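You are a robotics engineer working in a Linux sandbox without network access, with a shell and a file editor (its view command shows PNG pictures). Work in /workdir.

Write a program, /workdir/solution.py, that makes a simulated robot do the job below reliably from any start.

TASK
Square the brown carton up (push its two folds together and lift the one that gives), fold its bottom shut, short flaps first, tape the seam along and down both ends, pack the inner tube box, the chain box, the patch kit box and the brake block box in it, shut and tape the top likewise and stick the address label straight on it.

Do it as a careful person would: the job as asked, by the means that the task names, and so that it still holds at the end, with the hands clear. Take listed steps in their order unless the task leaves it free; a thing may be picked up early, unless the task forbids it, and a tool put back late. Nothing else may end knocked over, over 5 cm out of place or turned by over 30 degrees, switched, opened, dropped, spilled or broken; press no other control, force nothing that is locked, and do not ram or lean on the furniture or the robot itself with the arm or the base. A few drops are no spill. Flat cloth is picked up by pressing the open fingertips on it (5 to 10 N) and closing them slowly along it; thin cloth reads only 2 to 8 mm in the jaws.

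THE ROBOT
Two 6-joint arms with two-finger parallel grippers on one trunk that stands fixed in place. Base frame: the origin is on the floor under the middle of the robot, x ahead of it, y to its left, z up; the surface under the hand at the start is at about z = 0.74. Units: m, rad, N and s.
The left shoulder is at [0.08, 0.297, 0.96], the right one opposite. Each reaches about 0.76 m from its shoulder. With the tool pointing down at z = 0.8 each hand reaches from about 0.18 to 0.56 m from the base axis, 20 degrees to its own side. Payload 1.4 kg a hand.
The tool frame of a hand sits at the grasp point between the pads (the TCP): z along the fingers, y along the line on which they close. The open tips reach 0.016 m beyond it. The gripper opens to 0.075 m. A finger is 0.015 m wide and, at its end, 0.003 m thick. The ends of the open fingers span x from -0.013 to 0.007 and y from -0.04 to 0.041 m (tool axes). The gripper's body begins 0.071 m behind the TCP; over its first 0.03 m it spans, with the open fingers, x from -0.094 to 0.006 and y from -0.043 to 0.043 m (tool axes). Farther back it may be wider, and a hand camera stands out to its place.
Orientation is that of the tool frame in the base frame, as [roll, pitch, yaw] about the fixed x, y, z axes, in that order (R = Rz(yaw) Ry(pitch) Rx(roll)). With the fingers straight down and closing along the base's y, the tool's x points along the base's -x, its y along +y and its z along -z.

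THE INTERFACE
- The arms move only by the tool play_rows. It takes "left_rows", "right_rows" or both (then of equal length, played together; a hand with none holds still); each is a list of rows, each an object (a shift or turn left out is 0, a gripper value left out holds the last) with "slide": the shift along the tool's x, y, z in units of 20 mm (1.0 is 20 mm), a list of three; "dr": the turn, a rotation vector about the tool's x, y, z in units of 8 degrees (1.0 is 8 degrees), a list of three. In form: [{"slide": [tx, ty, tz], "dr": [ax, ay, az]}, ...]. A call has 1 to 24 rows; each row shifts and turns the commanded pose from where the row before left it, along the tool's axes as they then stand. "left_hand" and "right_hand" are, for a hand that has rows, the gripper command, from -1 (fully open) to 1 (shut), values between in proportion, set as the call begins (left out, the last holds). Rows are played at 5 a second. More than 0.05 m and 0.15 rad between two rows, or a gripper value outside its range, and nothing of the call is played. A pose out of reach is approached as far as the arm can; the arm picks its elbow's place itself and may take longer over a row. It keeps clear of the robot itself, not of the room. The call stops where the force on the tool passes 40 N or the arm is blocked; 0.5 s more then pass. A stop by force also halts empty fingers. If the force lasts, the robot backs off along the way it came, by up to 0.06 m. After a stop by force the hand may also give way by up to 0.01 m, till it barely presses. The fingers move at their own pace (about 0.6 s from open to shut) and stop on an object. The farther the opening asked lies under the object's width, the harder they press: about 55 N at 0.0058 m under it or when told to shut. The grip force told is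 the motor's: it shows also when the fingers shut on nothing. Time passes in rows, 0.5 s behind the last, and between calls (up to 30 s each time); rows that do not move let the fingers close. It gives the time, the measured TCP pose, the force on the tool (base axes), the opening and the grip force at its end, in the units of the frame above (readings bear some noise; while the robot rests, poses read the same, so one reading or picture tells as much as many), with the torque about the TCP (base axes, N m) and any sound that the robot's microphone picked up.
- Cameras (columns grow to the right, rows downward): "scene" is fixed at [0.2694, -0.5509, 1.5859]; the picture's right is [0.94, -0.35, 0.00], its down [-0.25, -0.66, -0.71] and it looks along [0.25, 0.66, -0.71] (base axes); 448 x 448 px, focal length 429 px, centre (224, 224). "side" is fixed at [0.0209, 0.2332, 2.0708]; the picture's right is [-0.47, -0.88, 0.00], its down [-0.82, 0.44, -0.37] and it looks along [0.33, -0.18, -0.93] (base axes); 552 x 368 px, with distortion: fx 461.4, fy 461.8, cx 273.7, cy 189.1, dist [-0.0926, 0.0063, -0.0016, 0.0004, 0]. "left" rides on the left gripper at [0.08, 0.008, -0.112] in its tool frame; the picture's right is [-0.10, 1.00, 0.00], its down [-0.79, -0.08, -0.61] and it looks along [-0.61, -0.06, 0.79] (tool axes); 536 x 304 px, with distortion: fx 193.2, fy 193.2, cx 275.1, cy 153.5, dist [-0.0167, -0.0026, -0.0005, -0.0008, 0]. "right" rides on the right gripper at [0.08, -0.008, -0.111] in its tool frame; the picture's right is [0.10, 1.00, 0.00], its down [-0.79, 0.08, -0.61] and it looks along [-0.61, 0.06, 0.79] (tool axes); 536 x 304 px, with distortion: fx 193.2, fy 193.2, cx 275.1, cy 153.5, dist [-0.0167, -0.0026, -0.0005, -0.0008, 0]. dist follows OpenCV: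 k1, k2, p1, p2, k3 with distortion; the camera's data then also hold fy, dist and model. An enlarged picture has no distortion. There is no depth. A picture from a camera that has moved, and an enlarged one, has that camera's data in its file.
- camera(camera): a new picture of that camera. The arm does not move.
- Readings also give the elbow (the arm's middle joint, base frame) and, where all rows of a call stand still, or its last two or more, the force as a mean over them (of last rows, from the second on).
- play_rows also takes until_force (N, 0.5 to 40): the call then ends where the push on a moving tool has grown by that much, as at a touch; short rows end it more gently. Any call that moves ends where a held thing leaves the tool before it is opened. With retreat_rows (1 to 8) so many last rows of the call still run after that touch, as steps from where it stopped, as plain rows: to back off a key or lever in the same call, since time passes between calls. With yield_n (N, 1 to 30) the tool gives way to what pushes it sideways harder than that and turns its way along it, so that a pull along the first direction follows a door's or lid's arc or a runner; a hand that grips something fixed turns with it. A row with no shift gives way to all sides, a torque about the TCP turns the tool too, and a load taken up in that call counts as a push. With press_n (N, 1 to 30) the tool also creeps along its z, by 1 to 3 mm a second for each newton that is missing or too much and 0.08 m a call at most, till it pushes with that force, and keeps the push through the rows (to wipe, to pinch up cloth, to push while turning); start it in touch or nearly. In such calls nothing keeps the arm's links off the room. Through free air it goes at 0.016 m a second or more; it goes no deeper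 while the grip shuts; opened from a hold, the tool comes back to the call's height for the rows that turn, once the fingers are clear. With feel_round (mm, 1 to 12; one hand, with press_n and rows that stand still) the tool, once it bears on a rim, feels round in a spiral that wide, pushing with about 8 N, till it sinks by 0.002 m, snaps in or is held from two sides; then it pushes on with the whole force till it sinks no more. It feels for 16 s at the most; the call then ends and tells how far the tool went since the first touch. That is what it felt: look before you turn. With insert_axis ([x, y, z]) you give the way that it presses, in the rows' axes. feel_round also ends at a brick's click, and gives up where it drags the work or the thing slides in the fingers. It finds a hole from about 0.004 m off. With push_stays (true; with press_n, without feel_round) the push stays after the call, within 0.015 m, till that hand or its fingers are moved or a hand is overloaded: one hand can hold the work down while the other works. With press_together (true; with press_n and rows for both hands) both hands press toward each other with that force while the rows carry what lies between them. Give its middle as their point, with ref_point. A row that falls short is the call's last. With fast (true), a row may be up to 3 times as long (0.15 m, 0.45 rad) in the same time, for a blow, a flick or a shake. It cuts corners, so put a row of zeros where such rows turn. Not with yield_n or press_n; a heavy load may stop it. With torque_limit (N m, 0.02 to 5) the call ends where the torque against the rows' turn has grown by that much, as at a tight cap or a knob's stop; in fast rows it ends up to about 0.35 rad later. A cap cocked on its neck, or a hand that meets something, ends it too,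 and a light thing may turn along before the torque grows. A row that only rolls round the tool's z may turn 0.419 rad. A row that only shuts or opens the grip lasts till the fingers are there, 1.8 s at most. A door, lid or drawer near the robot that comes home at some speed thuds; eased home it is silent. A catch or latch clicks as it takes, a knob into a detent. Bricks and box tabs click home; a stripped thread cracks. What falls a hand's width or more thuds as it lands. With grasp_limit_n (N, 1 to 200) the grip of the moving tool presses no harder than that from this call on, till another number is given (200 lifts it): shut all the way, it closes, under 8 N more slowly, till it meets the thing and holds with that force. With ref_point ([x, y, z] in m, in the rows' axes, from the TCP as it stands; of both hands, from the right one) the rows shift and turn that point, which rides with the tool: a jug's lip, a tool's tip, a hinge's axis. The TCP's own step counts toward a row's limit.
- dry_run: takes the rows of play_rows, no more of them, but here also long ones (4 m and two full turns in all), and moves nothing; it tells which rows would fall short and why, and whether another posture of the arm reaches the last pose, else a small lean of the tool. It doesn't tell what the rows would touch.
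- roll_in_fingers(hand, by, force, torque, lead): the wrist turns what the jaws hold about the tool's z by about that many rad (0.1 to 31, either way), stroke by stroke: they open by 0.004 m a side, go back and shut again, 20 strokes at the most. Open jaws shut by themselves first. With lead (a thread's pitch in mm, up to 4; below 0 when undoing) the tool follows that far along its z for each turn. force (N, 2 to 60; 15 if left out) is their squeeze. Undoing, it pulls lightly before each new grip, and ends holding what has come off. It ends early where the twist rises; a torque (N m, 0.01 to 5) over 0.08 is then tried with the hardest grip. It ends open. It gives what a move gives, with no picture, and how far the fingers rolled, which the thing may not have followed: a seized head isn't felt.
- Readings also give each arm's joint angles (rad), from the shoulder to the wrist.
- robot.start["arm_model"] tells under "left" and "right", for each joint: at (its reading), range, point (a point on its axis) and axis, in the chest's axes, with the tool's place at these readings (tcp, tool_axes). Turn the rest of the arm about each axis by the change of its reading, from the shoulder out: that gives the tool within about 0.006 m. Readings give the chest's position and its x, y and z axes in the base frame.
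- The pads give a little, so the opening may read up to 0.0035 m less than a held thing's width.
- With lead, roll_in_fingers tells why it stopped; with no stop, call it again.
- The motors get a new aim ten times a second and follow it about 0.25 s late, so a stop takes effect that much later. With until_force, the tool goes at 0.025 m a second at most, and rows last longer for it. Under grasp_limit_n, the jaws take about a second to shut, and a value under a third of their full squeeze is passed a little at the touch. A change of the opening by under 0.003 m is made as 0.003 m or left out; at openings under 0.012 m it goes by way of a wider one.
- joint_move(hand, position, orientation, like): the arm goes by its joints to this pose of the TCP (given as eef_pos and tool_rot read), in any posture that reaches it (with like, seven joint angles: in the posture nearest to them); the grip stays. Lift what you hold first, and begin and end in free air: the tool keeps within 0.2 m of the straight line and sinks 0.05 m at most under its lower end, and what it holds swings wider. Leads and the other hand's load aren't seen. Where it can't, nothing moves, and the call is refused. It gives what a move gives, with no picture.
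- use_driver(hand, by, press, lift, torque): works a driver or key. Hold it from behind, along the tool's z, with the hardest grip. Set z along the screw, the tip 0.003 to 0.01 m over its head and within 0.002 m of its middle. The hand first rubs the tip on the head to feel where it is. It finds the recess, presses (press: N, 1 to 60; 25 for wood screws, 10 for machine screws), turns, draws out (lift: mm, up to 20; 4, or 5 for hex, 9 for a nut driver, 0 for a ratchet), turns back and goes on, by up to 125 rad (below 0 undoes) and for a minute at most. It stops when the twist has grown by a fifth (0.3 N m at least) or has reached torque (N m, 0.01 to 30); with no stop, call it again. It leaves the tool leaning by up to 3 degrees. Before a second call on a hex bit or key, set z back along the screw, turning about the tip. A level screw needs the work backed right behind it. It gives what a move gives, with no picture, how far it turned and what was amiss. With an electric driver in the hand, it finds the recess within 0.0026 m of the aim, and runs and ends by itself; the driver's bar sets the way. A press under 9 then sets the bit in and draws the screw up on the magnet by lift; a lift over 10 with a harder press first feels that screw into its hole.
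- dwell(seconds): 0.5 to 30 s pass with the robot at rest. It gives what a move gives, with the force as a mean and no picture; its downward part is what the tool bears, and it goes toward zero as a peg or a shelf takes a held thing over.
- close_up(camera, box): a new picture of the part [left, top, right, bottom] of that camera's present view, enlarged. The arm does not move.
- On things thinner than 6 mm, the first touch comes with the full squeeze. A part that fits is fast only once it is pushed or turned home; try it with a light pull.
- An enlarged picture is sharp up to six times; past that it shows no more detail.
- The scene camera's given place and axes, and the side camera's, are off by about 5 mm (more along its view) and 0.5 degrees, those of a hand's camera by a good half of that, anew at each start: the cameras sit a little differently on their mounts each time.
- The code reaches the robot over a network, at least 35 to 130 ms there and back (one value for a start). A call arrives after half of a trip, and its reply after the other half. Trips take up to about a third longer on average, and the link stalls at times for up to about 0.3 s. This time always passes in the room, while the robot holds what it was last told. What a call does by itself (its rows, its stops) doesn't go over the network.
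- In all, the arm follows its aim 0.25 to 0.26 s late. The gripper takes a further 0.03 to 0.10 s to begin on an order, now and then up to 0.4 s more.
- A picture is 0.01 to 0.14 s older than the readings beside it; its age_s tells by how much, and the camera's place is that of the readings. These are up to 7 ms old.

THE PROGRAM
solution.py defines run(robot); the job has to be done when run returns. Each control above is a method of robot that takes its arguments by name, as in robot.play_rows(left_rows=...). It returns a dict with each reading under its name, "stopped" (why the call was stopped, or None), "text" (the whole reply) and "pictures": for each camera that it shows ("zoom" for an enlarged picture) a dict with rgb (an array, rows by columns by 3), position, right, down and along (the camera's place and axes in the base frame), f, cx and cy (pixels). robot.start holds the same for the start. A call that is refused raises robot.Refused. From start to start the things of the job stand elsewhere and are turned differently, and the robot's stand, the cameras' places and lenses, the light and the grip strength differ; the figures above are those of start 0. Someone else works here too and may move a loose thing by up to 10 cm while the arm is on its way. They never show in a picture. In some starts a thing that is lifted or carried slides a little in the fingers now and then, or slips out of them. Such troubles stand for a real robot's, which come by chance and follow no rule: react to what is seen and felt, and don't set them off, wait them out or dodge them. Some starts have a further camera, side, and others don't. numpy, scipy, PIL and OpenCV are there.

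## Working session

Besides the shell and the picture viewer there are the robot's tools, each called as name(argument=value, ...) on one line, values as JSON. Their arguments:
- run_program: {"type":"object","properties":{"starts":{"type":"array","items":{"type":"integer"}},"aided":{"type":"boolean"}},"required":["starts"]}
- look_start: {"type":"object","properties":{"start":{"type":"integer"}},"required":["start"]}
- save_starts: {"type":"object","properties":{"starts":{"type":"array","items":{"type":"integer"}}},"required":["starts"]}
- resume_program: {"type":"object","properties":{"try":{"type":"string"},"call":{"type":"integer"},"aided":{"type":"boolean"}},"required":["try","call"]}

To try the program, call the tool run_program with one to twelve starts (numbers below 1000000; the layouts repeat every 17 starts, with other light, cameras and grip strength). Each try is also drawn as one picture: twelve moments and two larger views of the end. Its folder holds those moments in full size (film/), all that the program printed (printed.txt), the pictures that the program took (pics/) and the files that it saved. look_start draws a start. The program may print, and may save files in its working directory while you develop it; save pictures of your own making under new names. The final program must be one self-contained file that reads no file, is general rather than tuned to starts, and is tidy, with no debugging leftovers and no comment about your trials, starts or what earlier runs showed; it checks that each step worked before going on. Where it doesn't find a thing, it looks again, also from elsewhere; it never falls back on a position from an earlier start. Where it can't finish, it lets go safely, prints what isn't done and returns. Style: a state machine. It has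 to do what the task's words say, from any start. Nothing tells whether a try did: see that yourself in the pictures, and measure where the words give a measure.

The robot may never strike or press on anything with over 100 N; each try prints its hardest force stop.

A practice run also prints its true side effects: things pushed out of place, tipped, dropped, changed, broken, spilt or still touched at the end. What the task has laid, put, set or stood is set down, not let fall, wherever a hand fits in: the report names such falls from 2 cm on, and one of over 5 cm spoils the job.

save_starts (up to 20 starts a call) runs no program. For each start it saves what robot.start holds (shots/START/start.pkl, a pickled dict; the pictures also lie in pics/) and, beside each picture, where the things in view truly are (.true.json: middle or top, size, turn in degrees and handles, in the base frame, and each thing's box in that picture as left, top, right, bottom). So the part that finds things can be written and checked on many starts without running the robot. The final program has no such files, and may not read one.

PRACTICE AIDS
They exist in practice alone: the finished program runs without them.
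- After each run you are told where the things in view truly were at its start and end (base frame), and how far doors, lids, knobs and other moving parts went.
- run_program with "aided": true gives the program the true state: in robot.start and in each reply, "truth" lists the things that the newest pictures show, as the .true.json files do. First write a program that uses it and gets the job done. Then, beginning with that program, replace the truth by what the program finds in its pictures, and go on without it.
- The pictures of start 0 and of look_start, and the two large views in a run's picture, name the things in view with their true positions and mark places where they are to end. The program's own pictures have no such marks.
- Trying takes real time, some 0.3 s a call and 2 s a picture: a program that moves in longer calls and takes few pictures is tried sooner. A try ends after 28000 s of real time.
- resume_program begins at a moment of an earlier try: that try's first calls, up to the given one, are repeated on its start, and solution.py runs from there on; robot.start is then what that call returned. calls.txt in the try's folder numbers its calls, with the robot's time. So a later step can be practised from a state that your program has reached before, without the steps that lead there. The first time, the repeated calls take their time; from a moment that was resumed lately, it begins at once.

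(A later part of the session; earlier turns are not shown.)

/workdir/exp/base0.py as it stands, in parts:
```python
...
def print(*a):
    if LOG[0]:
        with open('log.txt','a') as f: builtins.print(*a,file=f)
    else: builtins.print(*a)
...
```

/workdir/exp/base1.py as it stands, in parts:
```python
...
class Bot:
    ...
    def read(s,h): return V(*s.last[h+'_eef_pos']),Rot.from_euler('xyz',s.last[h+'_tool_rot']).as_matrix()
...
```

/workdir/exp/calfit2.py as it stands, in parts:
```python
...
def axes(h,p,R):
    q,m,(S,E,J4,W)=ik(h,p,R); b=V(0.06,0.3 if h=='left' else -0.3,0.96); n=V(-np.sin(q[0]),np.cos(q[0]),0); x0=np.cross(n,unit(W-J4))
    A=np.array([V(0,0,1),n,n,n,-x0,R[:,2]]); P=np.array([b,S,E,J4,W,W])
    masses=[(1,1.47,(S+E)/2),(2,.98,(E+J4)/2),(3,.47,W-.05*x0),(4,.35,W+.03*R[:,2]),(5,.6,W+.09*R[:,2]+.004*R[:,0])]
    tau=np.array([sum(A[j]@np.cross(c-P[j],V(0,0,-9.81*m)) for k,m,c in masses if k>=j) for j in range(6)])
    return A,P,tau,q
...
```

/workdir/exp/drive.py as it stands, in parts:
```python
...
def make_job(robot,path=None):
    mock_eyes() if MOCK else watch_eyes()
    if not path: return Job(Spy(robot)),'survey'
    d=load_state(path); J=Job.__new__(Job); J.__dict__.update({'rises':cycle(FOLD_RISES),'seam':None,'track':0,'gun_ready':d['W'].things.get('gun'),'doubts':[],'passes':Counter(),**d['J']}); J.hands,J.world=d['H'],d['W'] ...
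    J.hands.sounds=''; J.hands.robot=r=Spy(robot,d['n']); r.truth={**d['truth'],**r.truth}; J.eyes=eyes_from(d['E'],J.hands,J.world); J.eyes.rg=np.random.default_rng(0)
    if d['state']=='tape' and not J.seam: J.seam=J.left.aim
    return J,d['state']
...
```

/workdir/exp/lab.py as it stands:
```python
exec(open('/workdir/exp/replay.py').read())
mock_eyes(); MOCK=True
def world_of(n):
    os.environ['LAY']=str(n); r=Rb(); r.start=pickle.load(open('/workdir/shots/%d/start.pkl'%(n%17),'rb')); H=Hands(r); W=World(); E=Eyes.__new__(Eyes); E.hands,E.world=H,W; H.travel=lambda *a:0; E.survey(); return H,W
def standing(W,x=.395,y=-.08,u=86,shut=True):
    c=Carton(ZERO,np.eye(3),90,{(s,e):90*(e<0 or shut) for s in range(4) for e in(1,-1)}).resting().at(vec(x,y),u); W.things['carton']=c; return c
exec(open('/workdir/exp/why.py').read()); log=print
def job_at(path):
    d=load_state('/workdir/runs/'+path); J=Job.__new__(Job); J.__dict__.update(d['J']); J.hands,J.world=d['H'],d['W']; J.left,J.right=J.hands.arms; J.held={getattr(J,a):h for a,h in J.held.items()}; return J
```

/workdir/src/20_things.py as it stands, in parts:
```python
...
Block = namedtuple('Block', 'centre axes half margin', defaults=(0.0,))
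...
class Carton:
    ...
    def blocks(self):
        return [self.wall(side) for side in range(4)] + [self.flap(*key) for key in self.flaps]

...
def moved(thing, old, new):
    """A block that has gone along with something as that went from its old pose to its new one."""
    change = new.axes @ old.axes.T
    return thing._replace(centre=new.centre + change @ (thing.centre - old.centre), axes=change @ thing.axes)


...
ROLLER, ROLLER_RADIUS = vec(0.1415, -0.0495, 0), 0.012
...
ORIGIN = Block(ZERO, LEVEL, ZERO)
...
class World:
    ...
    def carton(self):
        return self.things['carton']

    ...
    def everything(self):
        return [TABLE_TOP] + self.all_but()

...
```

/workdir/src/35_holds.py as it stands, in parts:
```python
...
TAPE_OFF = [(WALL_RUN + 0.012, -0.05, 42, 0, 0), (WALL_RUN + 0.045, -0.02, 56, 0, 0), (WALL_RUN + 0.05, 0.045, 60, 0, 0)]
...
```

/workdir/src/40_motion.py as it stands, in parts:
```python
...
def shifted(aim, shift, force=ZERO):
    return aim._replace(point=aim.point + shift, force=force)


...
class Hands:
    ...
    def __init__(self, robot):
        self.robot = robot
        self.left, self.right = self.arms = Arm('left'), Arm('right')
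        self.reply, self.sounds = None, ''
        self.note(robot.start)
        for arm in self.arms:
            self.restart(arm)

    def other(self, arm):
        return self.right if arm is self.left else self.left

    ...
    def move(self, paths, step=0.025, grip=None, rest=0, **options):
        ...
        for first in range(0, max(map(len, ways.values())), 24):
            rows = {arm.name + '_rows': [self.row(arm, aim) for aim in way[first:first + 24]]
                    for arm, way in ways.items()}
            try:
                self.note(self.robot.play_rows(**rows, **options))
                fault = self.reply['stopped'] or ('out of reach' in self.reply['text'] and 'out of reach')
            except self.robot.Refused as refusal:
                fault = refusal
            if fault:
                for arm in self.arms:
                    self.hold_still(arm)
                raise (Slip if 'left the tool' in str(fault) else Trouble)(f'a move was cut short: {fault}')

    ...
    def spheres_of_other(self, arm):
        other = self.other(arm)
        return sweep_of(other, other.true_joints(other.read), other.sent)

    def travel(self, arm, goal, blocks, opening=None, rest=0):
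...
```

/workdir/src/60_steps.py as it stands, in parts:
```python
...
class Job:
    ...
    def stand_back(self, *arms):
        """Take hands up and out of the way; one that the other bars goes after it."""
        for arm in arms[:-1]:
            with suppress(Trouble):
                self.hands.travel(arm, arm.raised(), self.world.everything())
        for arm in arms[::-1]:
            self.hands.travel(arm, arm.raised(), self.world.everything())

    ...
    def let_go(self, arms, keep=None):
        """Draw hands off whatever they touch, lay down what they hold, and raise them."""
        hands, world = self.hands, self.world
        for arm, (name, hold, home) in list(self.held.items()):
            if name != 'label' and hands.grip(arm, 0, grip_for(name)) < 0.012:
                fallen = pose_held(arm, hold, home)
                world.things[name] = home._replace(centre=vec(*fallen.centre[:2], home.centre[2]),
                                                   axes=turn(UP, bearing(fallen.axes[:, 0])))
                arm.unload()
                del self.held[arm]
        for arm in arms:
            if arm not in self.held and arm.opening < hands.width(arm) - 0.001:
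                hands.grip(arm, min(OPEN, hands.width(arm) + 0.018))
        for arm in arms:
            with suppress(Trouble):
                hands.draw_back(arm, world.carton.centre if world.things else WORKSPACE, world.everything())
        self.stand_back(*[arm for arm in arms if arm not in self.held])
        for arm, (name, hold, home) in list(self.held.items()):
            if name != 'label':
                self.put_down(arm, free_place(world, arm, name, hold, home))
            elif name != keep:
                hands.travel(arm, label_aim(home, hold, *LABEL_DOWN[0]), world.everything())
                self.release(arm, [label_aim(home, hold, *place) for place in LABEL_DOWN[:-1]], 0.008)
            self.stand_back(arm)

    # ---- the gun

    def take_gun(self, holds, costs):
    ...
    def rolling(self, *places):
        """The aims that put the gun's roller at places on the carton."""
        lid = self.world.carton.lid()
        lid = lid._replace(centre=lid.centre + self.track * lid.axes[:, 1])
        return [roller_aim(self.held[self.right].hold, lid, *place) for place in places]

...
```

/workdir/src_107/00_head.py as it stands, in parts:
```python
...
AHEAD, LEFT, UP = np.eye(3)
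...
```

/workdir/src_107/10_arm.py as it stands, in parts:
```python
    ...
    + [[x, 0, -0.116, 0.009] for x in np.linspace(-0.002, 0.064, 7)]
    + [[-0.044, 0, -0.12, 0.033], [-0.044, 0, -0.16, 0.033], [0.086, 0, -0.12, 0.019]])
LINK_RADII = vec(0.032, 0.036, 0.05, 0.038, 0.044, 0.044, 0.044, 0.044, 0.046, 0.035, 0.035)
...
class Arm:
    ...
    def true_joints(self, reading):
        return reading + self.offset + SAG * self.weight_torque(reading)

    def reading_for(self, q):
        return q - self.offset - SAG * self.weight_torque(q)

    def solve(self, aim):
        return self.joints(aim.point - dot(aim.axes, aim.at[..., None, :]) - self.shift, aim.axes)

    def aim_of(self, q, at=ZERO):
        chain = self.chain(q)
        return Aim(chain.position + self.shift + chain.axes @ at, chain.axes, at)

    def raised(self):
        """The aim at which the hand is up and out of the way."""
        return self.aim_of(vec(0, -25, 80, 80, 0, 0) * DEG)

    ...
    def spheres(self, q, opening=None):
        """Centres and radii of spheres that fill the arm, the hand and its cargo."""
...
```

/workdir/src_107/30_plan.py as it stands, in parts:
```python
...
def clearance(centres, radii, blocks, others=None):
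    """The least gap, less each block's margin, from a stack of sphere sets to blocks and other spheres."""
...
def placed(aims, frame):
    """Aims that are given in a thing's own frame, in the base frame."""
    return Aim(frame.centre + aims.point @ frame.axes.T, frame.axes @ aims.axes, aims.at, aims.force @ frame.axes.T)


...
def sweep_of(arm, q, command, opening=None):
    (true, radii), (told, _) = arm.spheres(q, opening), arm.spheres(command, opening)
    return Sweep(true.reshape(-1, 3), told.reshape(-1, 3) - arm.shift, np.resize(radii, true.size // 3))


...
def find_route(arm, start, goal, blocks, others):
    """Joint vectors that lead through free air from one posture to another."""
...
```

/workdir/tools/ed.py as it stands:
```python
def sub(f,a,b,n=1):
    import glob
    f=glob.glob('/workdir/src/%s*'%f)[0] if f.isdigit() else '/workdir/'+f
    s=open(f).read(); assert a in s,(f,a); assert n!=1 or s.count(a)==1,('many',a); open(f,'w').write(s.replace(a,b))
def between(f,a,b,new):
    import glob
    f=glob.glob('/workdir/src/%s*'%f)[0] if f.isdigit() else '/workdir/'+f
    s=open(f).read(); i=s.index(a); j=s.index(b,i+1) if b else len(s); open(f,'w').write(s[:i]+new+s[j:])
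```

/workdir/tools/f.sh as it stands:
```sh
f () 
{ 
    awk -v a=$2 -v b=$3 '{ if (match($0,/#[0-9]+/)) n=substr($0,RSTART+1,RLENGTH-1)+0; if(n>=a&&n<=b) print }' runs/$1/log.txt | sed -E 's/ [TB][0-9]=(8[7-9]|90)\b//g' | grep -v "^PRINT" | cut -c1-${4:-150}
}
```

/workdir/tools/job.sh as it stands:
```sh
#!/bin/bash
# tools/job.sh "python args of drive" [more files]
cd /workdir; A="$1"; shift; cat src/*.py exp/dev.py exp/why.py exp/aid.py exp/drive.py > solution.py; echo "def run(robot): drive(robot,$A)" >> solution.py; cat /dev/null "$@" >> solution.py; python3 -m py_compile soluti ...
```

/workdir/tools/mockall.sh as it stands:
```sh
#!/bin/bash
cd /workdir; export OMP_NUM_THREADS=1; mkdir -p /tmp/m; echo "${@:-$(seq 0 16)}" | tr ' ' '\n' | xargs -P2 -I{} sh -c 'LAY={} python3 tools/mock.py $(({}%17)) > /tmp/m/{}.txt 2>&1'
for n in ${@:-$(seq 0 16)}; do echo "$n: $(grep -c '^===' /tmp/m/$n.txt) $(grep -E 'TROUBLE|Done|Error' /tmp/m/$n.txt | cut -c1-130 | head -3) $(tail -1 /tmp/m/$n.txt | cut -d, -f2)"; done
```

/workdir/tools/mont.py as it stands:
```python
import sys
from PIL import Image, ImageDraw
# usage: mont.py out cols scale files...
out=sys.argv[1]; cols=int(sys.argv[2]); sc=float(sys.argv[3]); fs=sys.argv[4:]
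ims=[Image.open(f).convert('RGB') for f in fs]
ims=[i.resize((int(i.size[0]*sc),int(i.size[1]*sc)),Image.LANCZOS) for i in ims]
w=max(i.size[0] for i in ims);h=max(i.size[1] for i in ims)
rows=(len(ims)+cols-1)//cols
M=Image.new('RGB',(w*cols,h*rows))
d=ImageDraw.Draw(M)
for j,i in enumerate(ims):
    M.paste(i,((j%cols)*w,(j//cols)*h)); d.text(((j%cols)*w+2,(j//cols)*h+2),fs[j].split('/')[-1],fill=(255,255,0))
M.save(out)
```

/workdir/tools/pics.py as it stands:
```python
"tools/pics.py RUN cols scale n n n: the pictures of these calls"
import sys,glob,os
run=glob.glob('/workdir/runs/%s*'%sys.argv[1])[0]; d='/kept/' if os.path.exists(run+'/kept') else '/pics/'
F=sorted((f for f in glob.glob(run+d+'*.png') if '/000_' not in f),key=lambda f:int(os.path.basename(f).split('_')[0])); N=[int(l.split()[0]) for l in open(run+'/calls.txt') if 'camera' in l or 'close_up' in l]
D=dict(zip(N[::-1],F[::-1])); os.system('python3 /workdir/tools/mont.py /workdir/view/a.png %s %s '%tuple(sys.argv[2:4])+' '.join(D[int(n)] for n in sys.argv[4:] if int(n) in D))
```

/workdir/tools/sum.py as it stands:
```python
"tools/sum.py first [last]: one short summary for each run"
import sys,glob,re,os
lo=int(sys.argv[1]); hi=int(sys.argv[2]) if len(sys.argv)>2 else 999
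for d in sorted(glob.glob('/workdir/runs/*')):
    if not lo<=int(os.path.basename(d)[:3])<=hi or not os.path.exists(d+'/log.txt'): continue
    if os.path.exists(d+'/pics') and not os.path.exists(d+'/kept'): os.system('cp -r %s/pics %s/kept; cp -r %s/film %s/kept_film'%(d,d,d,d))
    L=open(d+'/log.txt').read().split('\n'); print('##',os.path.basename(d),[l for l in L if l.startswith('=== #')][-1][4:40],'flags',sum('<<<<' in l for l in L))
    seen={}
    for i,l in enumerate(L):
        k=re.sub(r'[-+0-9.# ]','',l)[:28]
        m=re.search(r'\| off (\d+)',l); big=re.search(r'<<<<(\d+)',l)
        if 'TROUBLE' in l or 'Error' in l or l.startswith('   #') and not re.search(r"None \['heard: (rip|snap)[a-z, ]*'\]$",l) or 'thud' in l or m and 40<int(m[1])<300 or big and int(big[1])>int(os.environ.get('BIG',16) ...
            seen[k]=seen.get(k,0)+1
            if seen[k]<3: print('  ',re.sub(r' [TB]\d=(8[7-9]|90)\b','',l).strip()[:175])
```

```bash
cd /workdir/tools; python3 - <<'EOF'
from ed import *
sub('10',"""    + [[-0.044, 0, -0.12, 0.033], [-0.044, 0, -0.16, 0.033], [0.086, 0, -0.12, 0.019]])""","""    + [[-0.044, 0, z, 0.033] for z in (-0.12, -0.16)] + [[0.086, y, -0.12, 0.019] for y in (-0.014, 0.014)])""")
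sub('40',"""        self.reply, self.sounds = None, ''
""","""        self.reply, self.sounds = None, ''
        self.caution = 0.0      # how much farther than usual the arms keep apart, after the robot has objected
""")
sub('40',"""            if fault:
""","""            if fault:
                self.caution += 0.012 * ('other arm' in self.reply['text'])
""")
sub('40',"""        return sweep_of(other, other.true_joints(other.read), other.sent)
""","""        sweep = sweep_of(other, other.true_joints(other.read), other.sent)
        return sweep._replace(radii=sweep.radii + self.caution)
""")
sub('60',"""            self.stand_back(arm)

    # ---- the gun""","""            self.stand_back(arm)
        hands.caution = 0.0

    # ---- the gun""")
EOF
cd ..; sed -i "s/J.hands.sounds=''; /J.hands.sounds=''; J.hands.caution=0; /" exp/drive.py; tools/job.sh "None,troubles=0"; time tools/mockall.sh
```

```text
Still running in the background as job /tmp/bash_jobs.1000/5937008fcec7 (pid 3894).
```

```bash
cat /tmp/bash_jobs.1000/5937008fcec7/stdout /tmp/bash_jobs.1000/5937008fcec7/stderr
```

```text
0: 34 PRINT Done.  cpu 71.6
1: 32 PRINT Done.  cpu 61.8
2: 32 PRINT Done.  cpu 161.4
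3: 33 PRINT Done.  cpu 60.9
4: 34 PRINT Done.  cpu 66.8
5: 30 PRINT Done.  cpu 53.2
6: 34 PRINT Done.  cpu 70.7
7: 33 PRINT Done.  cpu 63.9
8: 35 PRINT Done.  cpu 80.1
9: 31 PRINT Done.  cpu 52.0
10: 31 PRINT Done.  cpu 59.2
11: 33 PRINT Done.  cpu 71.9
12: 31 PRINT Done.  cpu 58.6
13: 31 PRINT Done.  cpu 58.0
14: 32 PRINT Done.  cpu 173.5
15: 33 PRINT Done.  cpu 54.0
16: 33 PRINT Done.  cpu 57.5

real	11m3.489s
user	20m29.241s
sys	0m40.264s
```

```bash
cd /workdir; tools/job.sh "None,troubles=10"; rm -rf src_110; cp -r src src_110
```

```text
(no output)
```

run_program(starts=[108,109,110], aided=true)

```text
start 108: the program ran to its end; ended at 1851 s after 824 calls; force stops 0; side effects: none; picture: runs/110_start108/film.png
truly, at the start (base frame, m): brown carton middle [0.401, -0.016, 0.742], turned -68.0 degrees; inner tube box middle [0.291, 0.16, 0.761], turned 15.0 degrees; brown carton inside top [0.36, -0.033, 0.823], turned -68.0 degrees; chain box middle [0.304, 0.29, 0.755], turned -19.0 degrees; patch kit box middle [0.416, 0.18, 0.752], turned -109.0 degrees; brake block box middle [0.445, 0.312, 0.755], turned 15.0 degrees; address label middle [0.603, 0.174, 0.815], turned -59.0 degrees; brown carton front bottom flap middle [0.317, -0.051, 0.742], turned to 0.0 degrees (shut 90.0, open 0.0); brown carton left bottom flap middle [0.309, -0.022, 0.748], turned to 0.0 degrees (shut 90.0, open 0.0); brown carton left wall middle [0.39, 0.012, 0.748], turned to 2.0 degrees (shut 90.0, open 0.0); brown carton back bottom flap middle [0.378, -0.199, 0.751], turned to 0.0 degrees (shut 90.0, open 0.0); brown carton back wall middle [0.462, -0.164, 0.751], turned to 178.0 degrees (shut 90.0, open 0.0); brown carton right bottom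 flap middle [0.393, -0.225, 0.745], turned to -0.0 degrees (shut 90.0, open 0.0); brown carton right wall middle [0.474, -0.192, 0.745], turned to 2.0 degrees (shut 90.0, open 0.0); brown carton left top flap middle [0.47, 0.045, 0.748], turned to 0.0 degrees (shut 90.0, open 0.0); brown carton front top flap middle [0.485, 0.019, 0.742], turned to 0.0 degrees (shut 90.0, open 0.0)
truly, at the end (base frame, m): brown carton middle [0.432, -0.062, 0.905], turned -97.0 degrees; inner tube box middle [0.291, 0.16, 0.761], turned 15.0 degrees; chain box middle [0.304, 0.29, 0.755], turned -19.0 degrees; patch kit box middle [0.416, 0.18, 0.752], turned -109.0 degrees; brake block box middle [0.445, 0.312, 0.755], turned 15.0 degrees; address label middle [0.603, 0.174, 0.815], turned -59.0 degrees; brown carton front top flap middle [0.342, -0.051, 0.9], turned to 7.2 degrees (shut 90.0, open 0.0); brown carton right top flap middle [0.332, -0.163, 0.824], turned to -0.6 degrees (shut 90.0, open 0.0); brown carton right wall middle [0.418, -0.173, 0.823], turned to 89.7 degrees (shut 90.0, open 0.0); brown carton front bottom flap middle [0.482, -0.068, 0.865], turned to 90.2 degrees (shut 90.0, open 0.0)
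truly, parts that move: brown carton front bottom flap turns from 90 (shut) to 0 (open) degrees: 0 at the start, -1.5 to 90.3 on the way, 90.2 at the end; brown carton left bottom flap turns from 90 (shut) to 0 (open) degrees: 0 at the start, 0 to 116 on the way, 89.9 at the end; brown carton left wall turns from 90 (shut) to 0 (open) degrees: 2 at the start, 2 to 135 on the way, 89.7 at the end; brown carton back bottom flap turns from 90 (shut) to 0 (open) degrees: 0 at the start, -1.5 to 90.3 on the way, 90.2 at the end; brown carton back wall turns from 90 (shut) to 0 (open) degrees: 178 at the start, 45 to 178 on the way, 90.3 at the end; brown carton right bottom flap turns from 90 (shut) to 0 (open) degrees: -0 at the start, -0 to 110.5 on the way, 89.9 at the end; brown carton right wall turns from 90 (shut) to 0 (open) degrees: 2 at the start, 2 to 135 on the way, 89.7 at the end; brown carton left top flap turns from 90 (shut) to 0 (open) degrees: 0 at the start, 0 to 0.1 on the way, 0.1 at the end
stand_up: the right arm has no free way
fold_long_flaps: the jaws missed a flap
fold_short_flaps: no posture serves to fold a flap
fold_long_flaps: the jaws missed a flap
fold_long_flaps: the jaws missed a flap
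fold_long_flaps: the jaws missed a flap
fold_short_flaps: no posture serves to fold a flap
fold_long_flaps: the jaws missed a flap
fold_long_flaps: the jaws missed a flap
fold_long_flaps: the jaws missed a flap
Not done: shutting and taping the bottom, shutting and taping the top, packing the inner tube box, packing the chain box, packing the patch kit box, p

start 109: the program ran to its end; ended at 1415 s after 881 calls; force stops 0; side effects: none; picture: runs/110_start109/film.png
truly, at the start (base frame, m): brown carton middle [0.493, -0.073, 0.742], turned -73.0 degrees; inner tube box middle [0.381, 0.166, 0.761], turned -51.0 degrees; brown carton inside top [0.45, -0.086, 0.823], turned -73.0 degrees; chain box middle [0.415, 0.295, 0.755], turned 63.0 degrees; patch kit box middle [0.601, 0.179, 0.752], turned 151.0 degrees; brake block box middle [0.617, 0.287, 0.755], turned 61.0 degrees; address label middle [0.704, 0.212, 0.815], turned -88.0 degrees; brown carton left bottom flap middle [0.4, -0.069, 0.748], turned to 0.0 degrees (shut 90.0, open 0.0); brown carton front bottom flap middle [0.405, -0.099, 0.742], turned to 0.0 degrees (shut 90.0, open 0.0); brown carton left wall middle [0.484, -0.044, 0.748], turned to 2.0 degrees (shut 90.0, open 0.0); brown carton left top flap middle [0.568, -0.019, 0.748], turned to 0.0 degrees (shut 90.0, open 0.0); brown carton back bottom flap middle [0.451, -0.252, 0.751], turned to 0.0 degrees (shut 90.0, open 0.0); brown carton right bottom flap middle [0.463, -0.28, 0.745], turned to -0.0 degrees (shut 90.0, open 0.0); brown carton front top flap middle [0.58, -0.047, 0.742], turned to 0.0 degrees (shut 90.0, open 0.0); brown carton back wall middle [0.538, -0.226, 0.751], turned to 178.0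 degrees (shut 90.0, open 0.0); label feeder middle [0.73, 0.213, 0.777], turned -88.0 degrees
truly, at the end (base frame, m): brown carton middle [0.492, -0.086, 0.792], turned -94.0 degrees; inner tube box middle [0.405, -0.13, 0.768], turned -94.0 degrees; brown carton inside top [0.41, -0.08, 0.748], turned -94.0 degrees; chain box middle [0.422, -0.018, 0.762], turned 85.0 degrees; patch kit box middle [0.408, -0.14, 0.801], turned 87.0 degrees; brake block box middle [0.417, -0.022, 0.792], turned -94.0 degrees; address label middle [0.368, -0.085, 0.845], turned 175.0 degrees; brown carton right top flap middle [0.406, -0.15, 0.839], turned to 90.0 degrees (shut 90.0, open 0.0); brown carton back top flap middle [0.369, -0.076, 0.843], turned to 90.3 degrees (shut 90.0, open 0.0); brown carton right wall middle [0.403, -0.191, 0.792], turned to 90.3 degrees (shut 90.0, open 0.0)
truly, parts that move: brown carton left bottom flap turns from 90 (shut) to 0 (open) degrees: 0 at the start, -5.6 to 118 on the way, 89.7 at the end; brown carton front bottom flap turns from 90 (shut) to 0 (open) degrees: 0 at the start, -0.5 to 90.3 on the way, 90 at the end; brown carton left wall turns from 90 (shut) to 0 (open) degrees: 2 at the start, 2 to 135 on the way, 90.3 at the end; brown carton left top flap turns from 90 (shut) to 0 (open) degrees: 0 at the start, -2.4 to 110.6 on the way, 90 at the end; brown carton back bottom flap turns from 90 (shut) to 0 (open) degrees: 0 at the start, -1.3 to 90.3 on the way, 90 at the end; brown carton right bottom flap turns from 90 (shut) to 0 (open) degrees: -0 at the start, -3.5 to 112.9 on the way, 89.7 at the end; brown carton front top flap turns from 90 (shut) to 0 (open) degrees: 0 at the start, -4.8 to 90.3 on the way,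 90.2 at the end; brown carton back wall turns from 90 (shut) to 0 (open) degrees: 178 at the start, 45 to 178 on the way, 89.7 at the end
Done.

start 110: the program ran to its end; ended at 1002 s after 604 calls; force stops 8, the hardest at 54 N; side effects: spares carton back is still touched; spares carton left top is still touched; spares tube is still touched; picture: runs/110_start110/film.png
truly, at the start (base frame, m): brown carton middle [0.4, -0.04, 0.742], turned -90.0 degrees; inner tube box middle [0.32, 0.155, 0.761], turned 2.0 degrees; brown carton inside top [0.355, -0.04, 0.823], turned -90.0 degrees; chain box middle [0.34, 0.314, 0.755], turned 165.0 degrees; patch kit box middle [0.45, 0.15, 0.752], turned -93.0 degrees; brake block box middle [0.573, 0.039, 0.755], turned -144.0 degrees; address label middle [0.575, 0.19, 0.815], turned -90.0 degrees; brown carton front bottom flap middle [0.309, -0.04, 0.742], turned to 0.0 degrees (shut 90.0, open 0.0); brown carton left bottom flap middle [0.313, -0.01, 0.748], turned to 0.0 degrees (shut 90.0, open 0.0); brown carton back bottom flap middle [0.309, -0.2, 0.751], turned to 0.0 degrees (shut 90.0, open 0.0); brown carton left wall middle [0.4, -0.01, 0.748], turned to 2.0 degrees (shut 90.0, open 0.0); brown carton back wall middle [0.4, -0.2, 0.751], turned to 178.0 degrees (shut 90.0, open 0.0); brown carton right bottom flap middle [0.312, -0.23, 0.745], turned to -0.0 degrees (shut 90.0, open 0.0); brown carton right wall middle [0.4, -0.23, 0.745], turned to 2.0 degrees (shut 90.0, open 0.0); brown carton left top flap middle [0.487, -0.01, 0.748], turned to 0.0 degrees (shut 90.0, open 0.0); brown carton front top flap middle [0.491, -0.04, 0.742], turned to 0.0 degrees (shut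 90.0, open 0.0)
truly, at the end (base frame, m): brown carton middle [0.347, 0.015, 0.792], turned -104.0 degrees; inner tube box middle [0.285, 0.115, 0.816], turned 61.0 degrees; brown carton inside top [0.268, 0.035, 0.748], turned -104.0 degrees; chain box middle [0.34, 0.314, 0.755], turned 165.0 degrees; patch kit box middle [0.449, 0.175, 0.752], turned -97.0 degrees; brake block box middle [0.573, 0.039, 0.755], turned -144.0 degrees; address label middle [0.575, 0.19, 0.815], turned -90.0 degrees; brown carton left wall middle [0.295, 0.143, 0.792], turned to 89.4 degrees (shut 90.0, open 0.0); brown carton left bottom flap middle [0.285, 0.103, 0.745], turned to 89.7 degrees (shut 90.0, open 0.0); brown carton left top flap middle [0.301, 0.17, 0.869], turned to -42.5 degrees (shut 90.0, open 0.0); brown carton back bottom flap middle [0.228, 0.044, 0.742], turned to 90.0 degrees (shut 90.0, open 0.0); brown carton back wall middle [0.188, 0.054, 0.792], turned to 90.6 degrees (shut 90.0, open 0.0); brown carton front bottom flap middle [0.308, 0.025, 0.742], turned to 90.0 degrees (shut 90.0, open 0.0); brown carton back top flap middle [0.188, 0.054, 0.884], turned to -0.4 degrees (shut 90.0, open 0.0); brown carton front top flap middle [0.347, 0.015, 0.884], turned to 0.6 degrees (shut 90.0, open 0.0); brown carton right bottom flap middle [0.25, -0.035, 0.745], turned to 89.7 degrees (shut 90.0, open 0.0)
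truly, parts that move: brown carton front bottom flap turns from 90 (shut) to 0 (open) degrees: 0 at the start, 0 to 90.3 on the way, 90 at the end; brown carton left bottom flap turns from 90 (shut) to 0 (open) degrees: 0 at the start, 0 to 122.2 on the way, 89.7 at the end; brown carton back bottom flap turns from 90 (shut) to 0 (open) degrees: 0 at the start, 0 to 90.3 on the way, 90 at the end; brown carton left wall turns from 90 (shut) to 0 (open) degrees: 2 at the start, 2 to 135 on the way, 89.4 at the end; brown carton back wall turns from 90 (shut) to 0 (open) degrees: 178 at the start, 45 to 178 on the way, 90.6 at the end; brown carton right bottom flap turns from 90 (shut) to 0 (open) degrees: -0 at the start, -0 to 115.9 on the way, 89.7 at the end; brown carton right wall turns from 90 (shut) to 0 (open) degrees: 2 at the start, 2 to 135 on the way, 89.3 at the end; brown carton left top flap turns from 90 (shut) to 0 (open) degrees: 0 at the start, -65.7 to 0 on the way, -42.5 at the end
tape: a move was cut short: stopped in row 9 (right hand): the held thing left the tool; the commanded pose is now the measured one
tape: a move was cut short: stopped in row 5 (right hand): the held thing left the tool; the commanded pose is now the measured one
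pack: a move was cut short: out of reach
take_stock: a move was cut short: stopped in row 4 (left hand): the force on the tool passed its limit at 54 N (the readings are from after the stop);
take_stock: a move was cut short: stopped in row 4 (left hand): the force on the tool passed its limit at 49 N (the readings are from after the stop);
take_stock: a move was cut short: stopped in row 1 (left hand): the force on the tool passed its limit at 47 N (the readings are from after the stop);
take_stock: a move was cut short: stopped in row 1 (left hand): the force on the tool passed its limit at 48 N (the readings are from after the stop);
take_stock: a move was cut short: stopped in row 1 (left hand): the force on the tool passed its limit at 42 N (the readings are from after the stop);
take_stock: a move was cut short: stopped in row 1 (left hand): the force on the tool passed its limit at 50 N (the readings are from after the stop);
take_stock: a move was cut short: stopped in row 1 (left hand): the force on the tool passed its limit at 47 N (the readings are from after the stop);
take_stock: a move was cut short: stopped in row 1 (left hand): the force on the tool passed its limit at 48 N (the readings are from after the stop);
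```

```bash
cd /workdir; python3 tools/sum.py 110 | cut -c1-220 | head -120
```

```text
## 110_start108 #821 finish t=1841 cpu=174  flags 43
   #304 check_tape carton 0.437 -0.231 0.823 u76 z-0.00 th90 T1=3 | off 138 slr 1.22/0.72 1s +13 +60 +47 yaw-13.8 th+0  <<<<98
   #335 carry carton 0.514 -0.218 0.823 u106 z-0.00 th90 T3=7 | off 89 slr 2.54/0.38 1s -55 -21 +47 yaw-32.9 th+0 T1+3 T3-7 <<<<125
   TROUBLE the right arm has no free way #336 ['stand_up:2275', 'carry:2232', 'approach:1998', 'travel:1330', 'find_route:651']
   #359 take_stock carton 0.514 -0.219 0.823 u106 z-0.00 th90 T1=3 T3=7 | off 69 lslr 7.43/0.55 2s -46 -12 +47 yaw-0.9 th+0 T2-4 T3-7 <<<<68
   #409 check_tape carton 0.514 -0.218 0.823 u106 z-0.00 th90 T1=3 T3=7 | off 15 slr 2.69/0.21 1s -45 -1 +47 yaw-3.1 th+1 T2-4 T3-7 <<<<69
   #434 check_tape carton 0.514 -0.218 0.823 u106 z-0.00 th91 B1=50 T3=7 | off 10 slr 2.63/0.31 1s -47 +7 +47 yaw-2.4 th+0 B1+9 T2-4 T3-7 B3-40 <<<<70
   #441 carry carton 0.514 -0.219 0.823 u106 z0.00 th90 T3=7 | off 31 slr 3.59/0.65 1s -22 -2 +47 yaw-0.1 th+2 T0+4 B1-35 T2-3 B2-3 T3-7 B3-49 <<<<52
   #449 carry carton 0.514 -0.219 0.823 u106 z0.00 th90 T1=3 T3=7 | off 13 slr 4.04/0.67 1s -31 +8 +47 yaw-0.6 th+1 T0+12 B0+3 B1-35 T2-8 B2-5 T3-7 B3-49 <<<<57
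   #457 carry carton 0.514 -0.219 0.823 u106 z0.00 th90 T1=3 T3=7 | off 8 slr 4.02/0.60 1s -30 +14 +47 yaw+0.4 th+0 T0+15 B1-35 T2-13 B2-7 T3-7 B3-51 <<<<58
   #471 pinch carton 0.426 -0.065 0.823 u83 z-0.00 th90 T1=4 T3=7 | off 12 slr 3.72/0.39 1s -46 +19 +47 yaw+10.1 th+0 T0+14 B1-33 T2-14 B2-5 T3-7 B3-47 <<<<84
   #476 pinch carton 0.426 -0.065 0.823 u83 z-0.00 th90 T1=3 T3=7 | off 33 slr 3.70/0.41 1s -42 +32 +47 yaw-0.6 th+1 T0+17 B0+5 B1-33 T2-19 B2-6 T3-10 B3-57 <<<<72
   TROUBLE the jaws missed a flap #485 ['fold_long_flaps:2337', 'pinch:2330']
   #508 take_stock carton 0.425 -0.064 0.823 u83 z0.00 th90 B0=91 T1=3 B1=58 B2=82 T3=7 | off 26 lslr 9.26/1.41 3s -43 +8 +47 yaw-0.8 th+1 T0+15 T2-10 B2-6 T3-9 B3-50 <<<<65
   TROUBLE no posture serves to fold a flap #508 ['fold_short_flaps:2310', 'approach:1996', 'plan:2307', 'best_of:605']
   #525 take_stock chain box [0.307 0.268 0.755] -109 | off 180 lslr 0.16/0.01 1s +9 -20 +0 yaw+89.9 <<<<157
   #551 pinch carton 0.426 -0.065 0.823 u83 z-0.00 th90 T3=7 | off 11 slr 2.76/0.38 1s -33 +2 +47 yaw+0.2 th+2 T0+15 B0+15 B1-31 T2+3 B2-7 T3-10 B3-38 <<<<58
   TROUBLE the jaws missed a flap #553 ['fold_long_flaps:2337', 'pinch:2330']
   #573 take_stock carton 0.425 -0.064 0.823 u83 z0.00 th90 B0=104 B1=60 B2=83 T3=7 | off 19 lslr 9.23/1.72 1s -51 +7 +47 yaw+0.0 th+2 T0+15 T2+3 T3-3 B3-38 <<<<70
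   #581 pinch carton 0.426 -0.065 0.823 u83 z-0.00 th90 T3=7 | off 18 slr 2.84/0.36 0s -35 +1 +47 yaw+0.3 th+1 T0+15 B0+17 B1-32 T2+5 B2-8 T3-3 B3-38 <<<<59
   #588 pinch carton 0.426 -0.065 0.823 u83 z-0.00 th90 T0=15 T3=7 | off 4 slr 2.46/0.35 1s -32 -0 +47 yaw-0.0 th+1 B0+19 B1-31 T2+5 B2-10 T3-3 B3-38 <<<<57
   #610 take_stock carton 0.425 -0.064 0.823 u83 z0.00 th90 B0=109 B1=59 B2=80 T3=7 | off 21 lslr 9.31/1.75 2s -51 +7 +47 yaw+0.1 th+1 T0+15 T2+5 T3-3 B3-38 <<<<70
   #610 take_stock chain box [0.301 0.295 0.755] 153 | off 306 lslr 0.81/0.18 1s +4 +7 +0 yaw-7.8 <<<<20
   #641 take_stock carton 0.425 -0.064 0.823 u83 z0.00 th90 T0=15 B0=109 B1=52 B2=80 T3=7 | off 10 lslr 10.13/0.90 2s -51 +7 +47 yaw-0.4 th+2 T2+5 B2-4 T3-3 B3-43 <<<<71
   TROUBLE no posture serves to fold a flap #679 ['fold_short_flaps:2310', 'approach:1996', 'plan:2307', 'best_of:605']
   #811 take_stock carton 0.425 -0.064 0.823 u83 z0.00 th90 T0=15 T1=3 B1=51 B2=80 T3=7 | off 11 lslr 9.37/0.78 2s -48 +8 +47 yaw-0.8 th+4 B1-6 T2+8 B2+13 T3-6 B3-31 <<<<69
## 110_start109 #879 finish t=1408 cpu=111  flags 8
## 110_start110 #591 take_stock t=990 cpu=93  flags 1
   #242 stopped in row 9 (right hand): the held thing left the tool; the commanded pose is now the measured one []
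   TROUBLE a move was cut short: stopped in row 9 (right hand): the held thing left the tool; the commanded pose is now the measured one #244 ['tape:2413', 'approach:1998', 'trav
   #259 retrieve_gun gun [ 0.412 -0.541  0.769] 38 | off 92 rsrs 5.56/0.03 0s
   #301 stopped in row 5 (right hand): the held thing left the tool; the commanded pose is now the measured one []
   TROUBLE a move was cut short: stopped in row 5 (right hand): the held thing left the tool; the commanded pose is now the measured one #303 ['tape:2412', 'move:1266']
   #393 check_tape carton 0.406 -0.112 0.871 u79 z-1.00 th89 T1=2 | off 44 slr 4.01/0.03 0s -2 -0 -1 yaw+0.5 th-0
   #496 None ["left hand out of reach, approached as far as the arm can: row 1 (row 1: the arm can't take that pose from this posture; short by 0.0 m and 0.052 rad)"]
   TROUBLE a move was cut short: out of reach #498 ['pack:2533', 'release:2037', 'grip:1288', 'move:1266']
   #508 stopped in row 4 (left hand): the force on the tool passed its limit at 54 N (the readings are from after the stop); the commanded pose is now the measured one []
   #517 stopped in row 4 (left hand): the force on the tool passed its limit at 49 N (the readings are from after the stop); the commanded pose is now the measured one []
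```

```bash
cd /workdir; source tools/f.sh; f 110_start108 228 336 190; python3 tools/pics.py 110_start108 4 0.6 $(ls runs/110_start108/kept | sed 's/_.*//' | awk '$1>=255 && $1<=312' | sort -nu | tr '\n' ' ')
```

```text
#231 hold_seam carton 0.412 -0.083 0.871 u87 z-1.00 th90 T1=3 | off 12 slr 3.51/0.05 0s +2 +3 -1 yaw-1.2 th+1  
=== #231 tape t=419 cpu=61 
#240 take_gun gun [ 0.387 -0.554  0.769] 21 | off 3 slr 0.53/0.00 0s -4 -1 +0 yaw+0.5 
#250 tape carton 0.413 -0.083 0.871 u87 z-1.00 th90 T1=3 T2=-2 T3=-2 | off 4 sl 2.36/0.05 0s -1 +4 -1 yaw-2.5 th+0 T3+4 <<<<8
#251 held gun slid [ 0. -1.  1.] [-0.1 -0.7 -0.4] +2 +2 +1 yaw-8.8 tilt-1.5 | +1 +4 +1 yaw-12.9 tilt-2.2 |
   #255 None ['heard: rip']
   roll #255 [-0.126 -0.02  79.     4.     0.   ] [-123.   -3.  -17.]
   #256 None ['heard: rip']
   roll #256 [-0.126 -0.003 79.     2.5    0.   ] [-121.   -5.    6.]
   #257 None ['heard: rip']
   roll #257 [-0.121  0.003 79.     2.5    0.   ] [-114.   -6.   11.]
   roll #258 [-0.116  0.009 79.     2.5    0.   ] [-99.  -5.  15.]
   #259 None ['heard: rip, rip']
   roll #259 [-0.015  0.012 92.     1.    -4.5  ] [-10.  -2.  13.]
=== #259 tape_far_end t=464 cpu=64 
#263 tape_far_end carton 0.411 -0.083 0.871 u87 z-1.00 th90 T1=3 | off 4 sl 0.91/0.01 0s +2 +3 -1 yaw-1.2 th+0  
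   #264 None ['heard: rip, rip, rip']
   #265 None ['heard: rip, rip']
   roll #266 [ 0.085  0.012 20.     0.5   -4.   ] [82.  0. 12.]
#270 tape_far_end carton 0.410 -0.083 0.871 u87 z-1.00 th90 T0=2 T1=3 T2=-2 | off 3 sl 2.12/0.01 0s +1 +1 -1 yaw-1.1 th+0  
   #272 None ['heard: rip']
   roll #272 [ 0.108  0.012 20.     0.5   -4.   ] [105.  -0.  11.]
   roll #273 [ 0.122  0.008 20.     0.    -1.   ] [121.   1.   7.]
   roll #274 [ 0.134 -0.015 20.     0.     0.   ] [132.   2. -16.]
   #275 None ['heard: rip']
   roll #275 [ 0.126 -0.06  26.     0.     0.   ] [128.   1. -65.]
   #278 None ['heard: snap']
#282 held gun slid [ 1. -1.  1.] [-0.1 -0.2 -0.4] -4 -0 +3 yaw-0.4 tilt-0.3 | -3 -2 +4 yaw-0.7 tilt-0.5 |
   felt 15.0
#299 put_down gun [ 0.386 -0.558  0.769] 22 | off 4 sr 0.48/0.00 0s -6 -3 +0 yaw-0.3 
=== #299 check_tape t=541 cpu=66 
#304 check_tape carton 0.437 -0.231 0.823 u76 z-0.00 th90 T1=3 | off 138 slr 1.22/0.72 1s +13 +60 +47 yaw-13.8 th+0  <<<<98
   gains #305 scene .............................
   gains #308 left .............111-----....----
   gains #310 left .........................----
   gains #313 left ..........-----------....----
   gains #318 right -----111111--........----....
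   gains #322 right ----------...........----....
   gains #324 right --------11--.........----....
=== #326 stand_up t=617 cpu=68 
#335 carry carton 0.514 -0.218 0.823 u106 z-0.00 th90 T3=7 | off 89 slr 2.54/0.38 1s -55 -21 +47 yaw-32.9 th+0 T1+3 T3-7 <<<<125
TROUBLE the right arm has no free way #336 ['stand_up:2275', 'carry:2232', 'approach:1998', 'travel:1330', 'find_route:651']
l [ 0.493 -0.106  0.855] err [-6  1 -3] dq [-0.  -0.2 -0.3 -1.7  1.8 -2. ] F [ 1.9 -0.8 -0.6] w 0.0000
r [ 0.383 -0.293  0.858] err [-2  0  0] dq [ 0.4 -0.1  0.   0.3 -0.5  0.9] F [ 0.3  1.9 -3. ] w 0.0000
=== #336 take_stock t=633 cpu=72 
```

View /workdir/view/a.png

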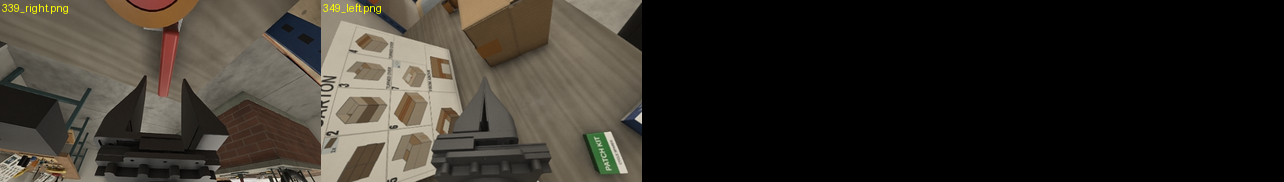

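```bash
cd /workdir; cat tools/pics.py; python3 tools/pics.py 110_start108 4 0.6 269 282 298 299 302 303 304 305; sed -n 274,306p runs/110_start108/calls.txt | tr '\n' ';'; ls runs/110_start108/film
```

```text
"tools/pics.py RUN cols scale n n n: the pictures of these calls"
import sys,glob,os
run=glob.glob('/workdir/runs/%s*'%sys.argv[1])[0]; d='/kept/' if os.path.exists(run+'/kept') else '/pics/'
F=sorted((f for f in glob.glob(run+d+'*.png') if '/000_' not in f),key=lambda f:int(os.path.basename(f).split('_')[0])); N=[int(l.split()[0]) for l in open(run+'/calls.txt') if 'camera' in l or 'close_up' in l]
D=dict(zip(N[::-1],F[::-1])); os.system('python3 /workdir/tools/mont.py /workdir/view/a.png %s %s '%tuple(sys.argv[2:4])+' '.join(D[int(n)] for n in sys.argv[4:] if int(n) in D))
274 498.7 s play_rows;275 501.8 s play_rows;276 503.8 s play_rows;277 508.6 s play_rows;278 511.8 s play_rows;279 517.7 s play_rows;280 523.1 s play_rows;281 524.6 s play_rows;282 524.8 s camera;283 525.7 s play_rows;284 526.5 s play_rows;285 528.0 s play_rows;286 528.8 s play_rows;287 529.6 s play_rows;288 530.7 s play_rows;289 531.5 s play_rows;290 532.3 s play_rows;291 533.1 s play_rows;292 534.0 s play_rows;293 534.8 s play_rows;294 535.8 s play_rows;295 538.3 s play_rows;296 540.1 s play_rows;297 541.0 s play_rows;298 541.1 s close_up;299 541.2 s camera;300 547.0 s play_rows;301 550.0 s play_rows;302 550.2 s close_up;303 550.3 s camera;304 550.4 s camera;305 551.1 s close_up;306 556.6 s play_rows;00_0s.png
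01_53s.png
02_159s.png
03_254s.png
04_504s.png
05_738s.png
06_885s.png
07_1041s.png
08_1296s.png
09_1479s.png
10_1753s.png
11_1851s.png
```

View /workdir/view/a.png

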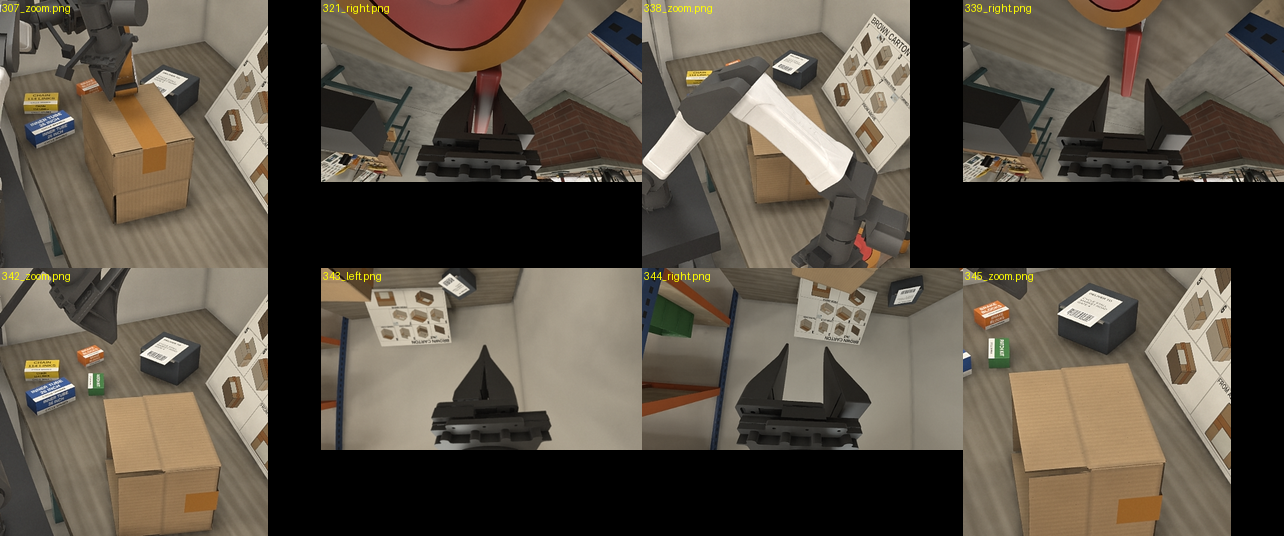

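```bash
cd /workdir; export OMP_NUM_THREADS=1; cat > /tmp/a.py <<'EOF'
exec(open('/workdir/exp/lab.py').read())
J=job_at('110_start108/state259.pkl'); L,R=J.left,J.right; W=J.world; H=J.hands
L.read=L.sent=L.reading_for(L.solve(L.raised()))
a=J.rolling(*TAPE_OFF)[-1]; name,hold,home=J.held[R]; goal=shifted(placed(hold,home),.07*UP)
q=R.solve(a); route=find_route(R,q,R.solve(goal),W.everything(),H.spheres_of_other(R)); print(len(route))
for s in route:
    for t in np.linspace(0,1,16):
        qq=q+(s-q)*t; g=moved(ORIGIN,Block(*hold[:3]),Block(*R.aim_of(qq,hold.at)[:3])); P=g.centre+(ROLLER+np.outer((-.027,0,.027),UP))@g.axes.T
        print('%.2f'%t,P[1],'roller %.0f spheres %.0f'%(1e3*clearance(P,.012,W.carton.blocks()),1e3*clearance(*R.spheres(qq),W.carton.blocks())))
    q=s
EOF
python3 /tmp/a.py;  python3 tools/pics.py 110_start108 2 1.5 298
```

```text
2
0.00 [0.428 0.096 0.968] roller 68 spheres 81
0.07 [0.448 0.085 0.96 ] roller 56 spheres 70
0.13 [0.466 0.073 0.953] roller 42 spheres 57
0.20 [0.483 0.06  0.944] roller 28 spheres 44
0.27 [0.498 0.047 0.935] roller 14 spheres 30
0.33 [0.512 0.032 0.926] roller 0 spheres 19
0.40 [0.524 0.017 0.917] roller -12 spheres 16
0.47 [0.535 0.002 0.907] roller -8 spheres 19
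0.53 [ 0.544 -0.014  0.897] roller 3 spheres 25
0.60 [ 0.551 -0.03   0.887] roller 11 spheres 33
0.67 [ 0.556 -0.045  0.877] roller 18 spheres 41
0.73 [ 0.559 -0.061  0.868] roller 24 spheres 45
0.80 [ 0.561 -0.077  0.859] roller 28 spheres 40
0.87 [ 0.562 -0.092  0.85 ] roller 30 spheres 36
0.93 [ 0.561 -0.107  0.842] roller 31 spheres 33
1.00 [ 0.559 -0.121  0.835] roller 31 spheres 31
0.00 [ 0.559 -0.121  0.835] roller 31 spheres 31
0.07 [ 0.557 -0.139  0.822] roller 32 spheres 27
0.13 [ 0.555 -0.156  0.813] roller 33 spheres 22
0.20 [ 0.553 -0.172  0.807] roller 34 spheres 20
0.27 [ 0.552 -0.188  0.804] roller 36 spheres 30
0.33 [ 0.552 -0.204  0.804] roller 40 spheres 44
0.40 [ 0.554 -0.222  0.806] roller 47 spheres 64
0.47 [ 0.558 -0.242  0.811] roller 60 spheres 78
0.53 [ 0.563 -0.265  0.816] roller 80 spheres 95
0.60 [ 0.569 -0.292  0.823] roller 105 spheres 117
0.67 [ 0.574 -0.325  0.829] roller 135 spheres 142
0.73 [ 0.576 -0.362  0.835] roller 169 spheres 172
0.80 [ 0.576 -0.404  0.84 ] roller 208 spheres 204
0.87 [ 0.57  -0.45   0.842] roller 250 spheres 231
0.93 [ 0.557 -0.499  0.842] roller 295 spheres 256
1.00 [ 0.536 -0.548  0.839] roller 341 spheres 264
```

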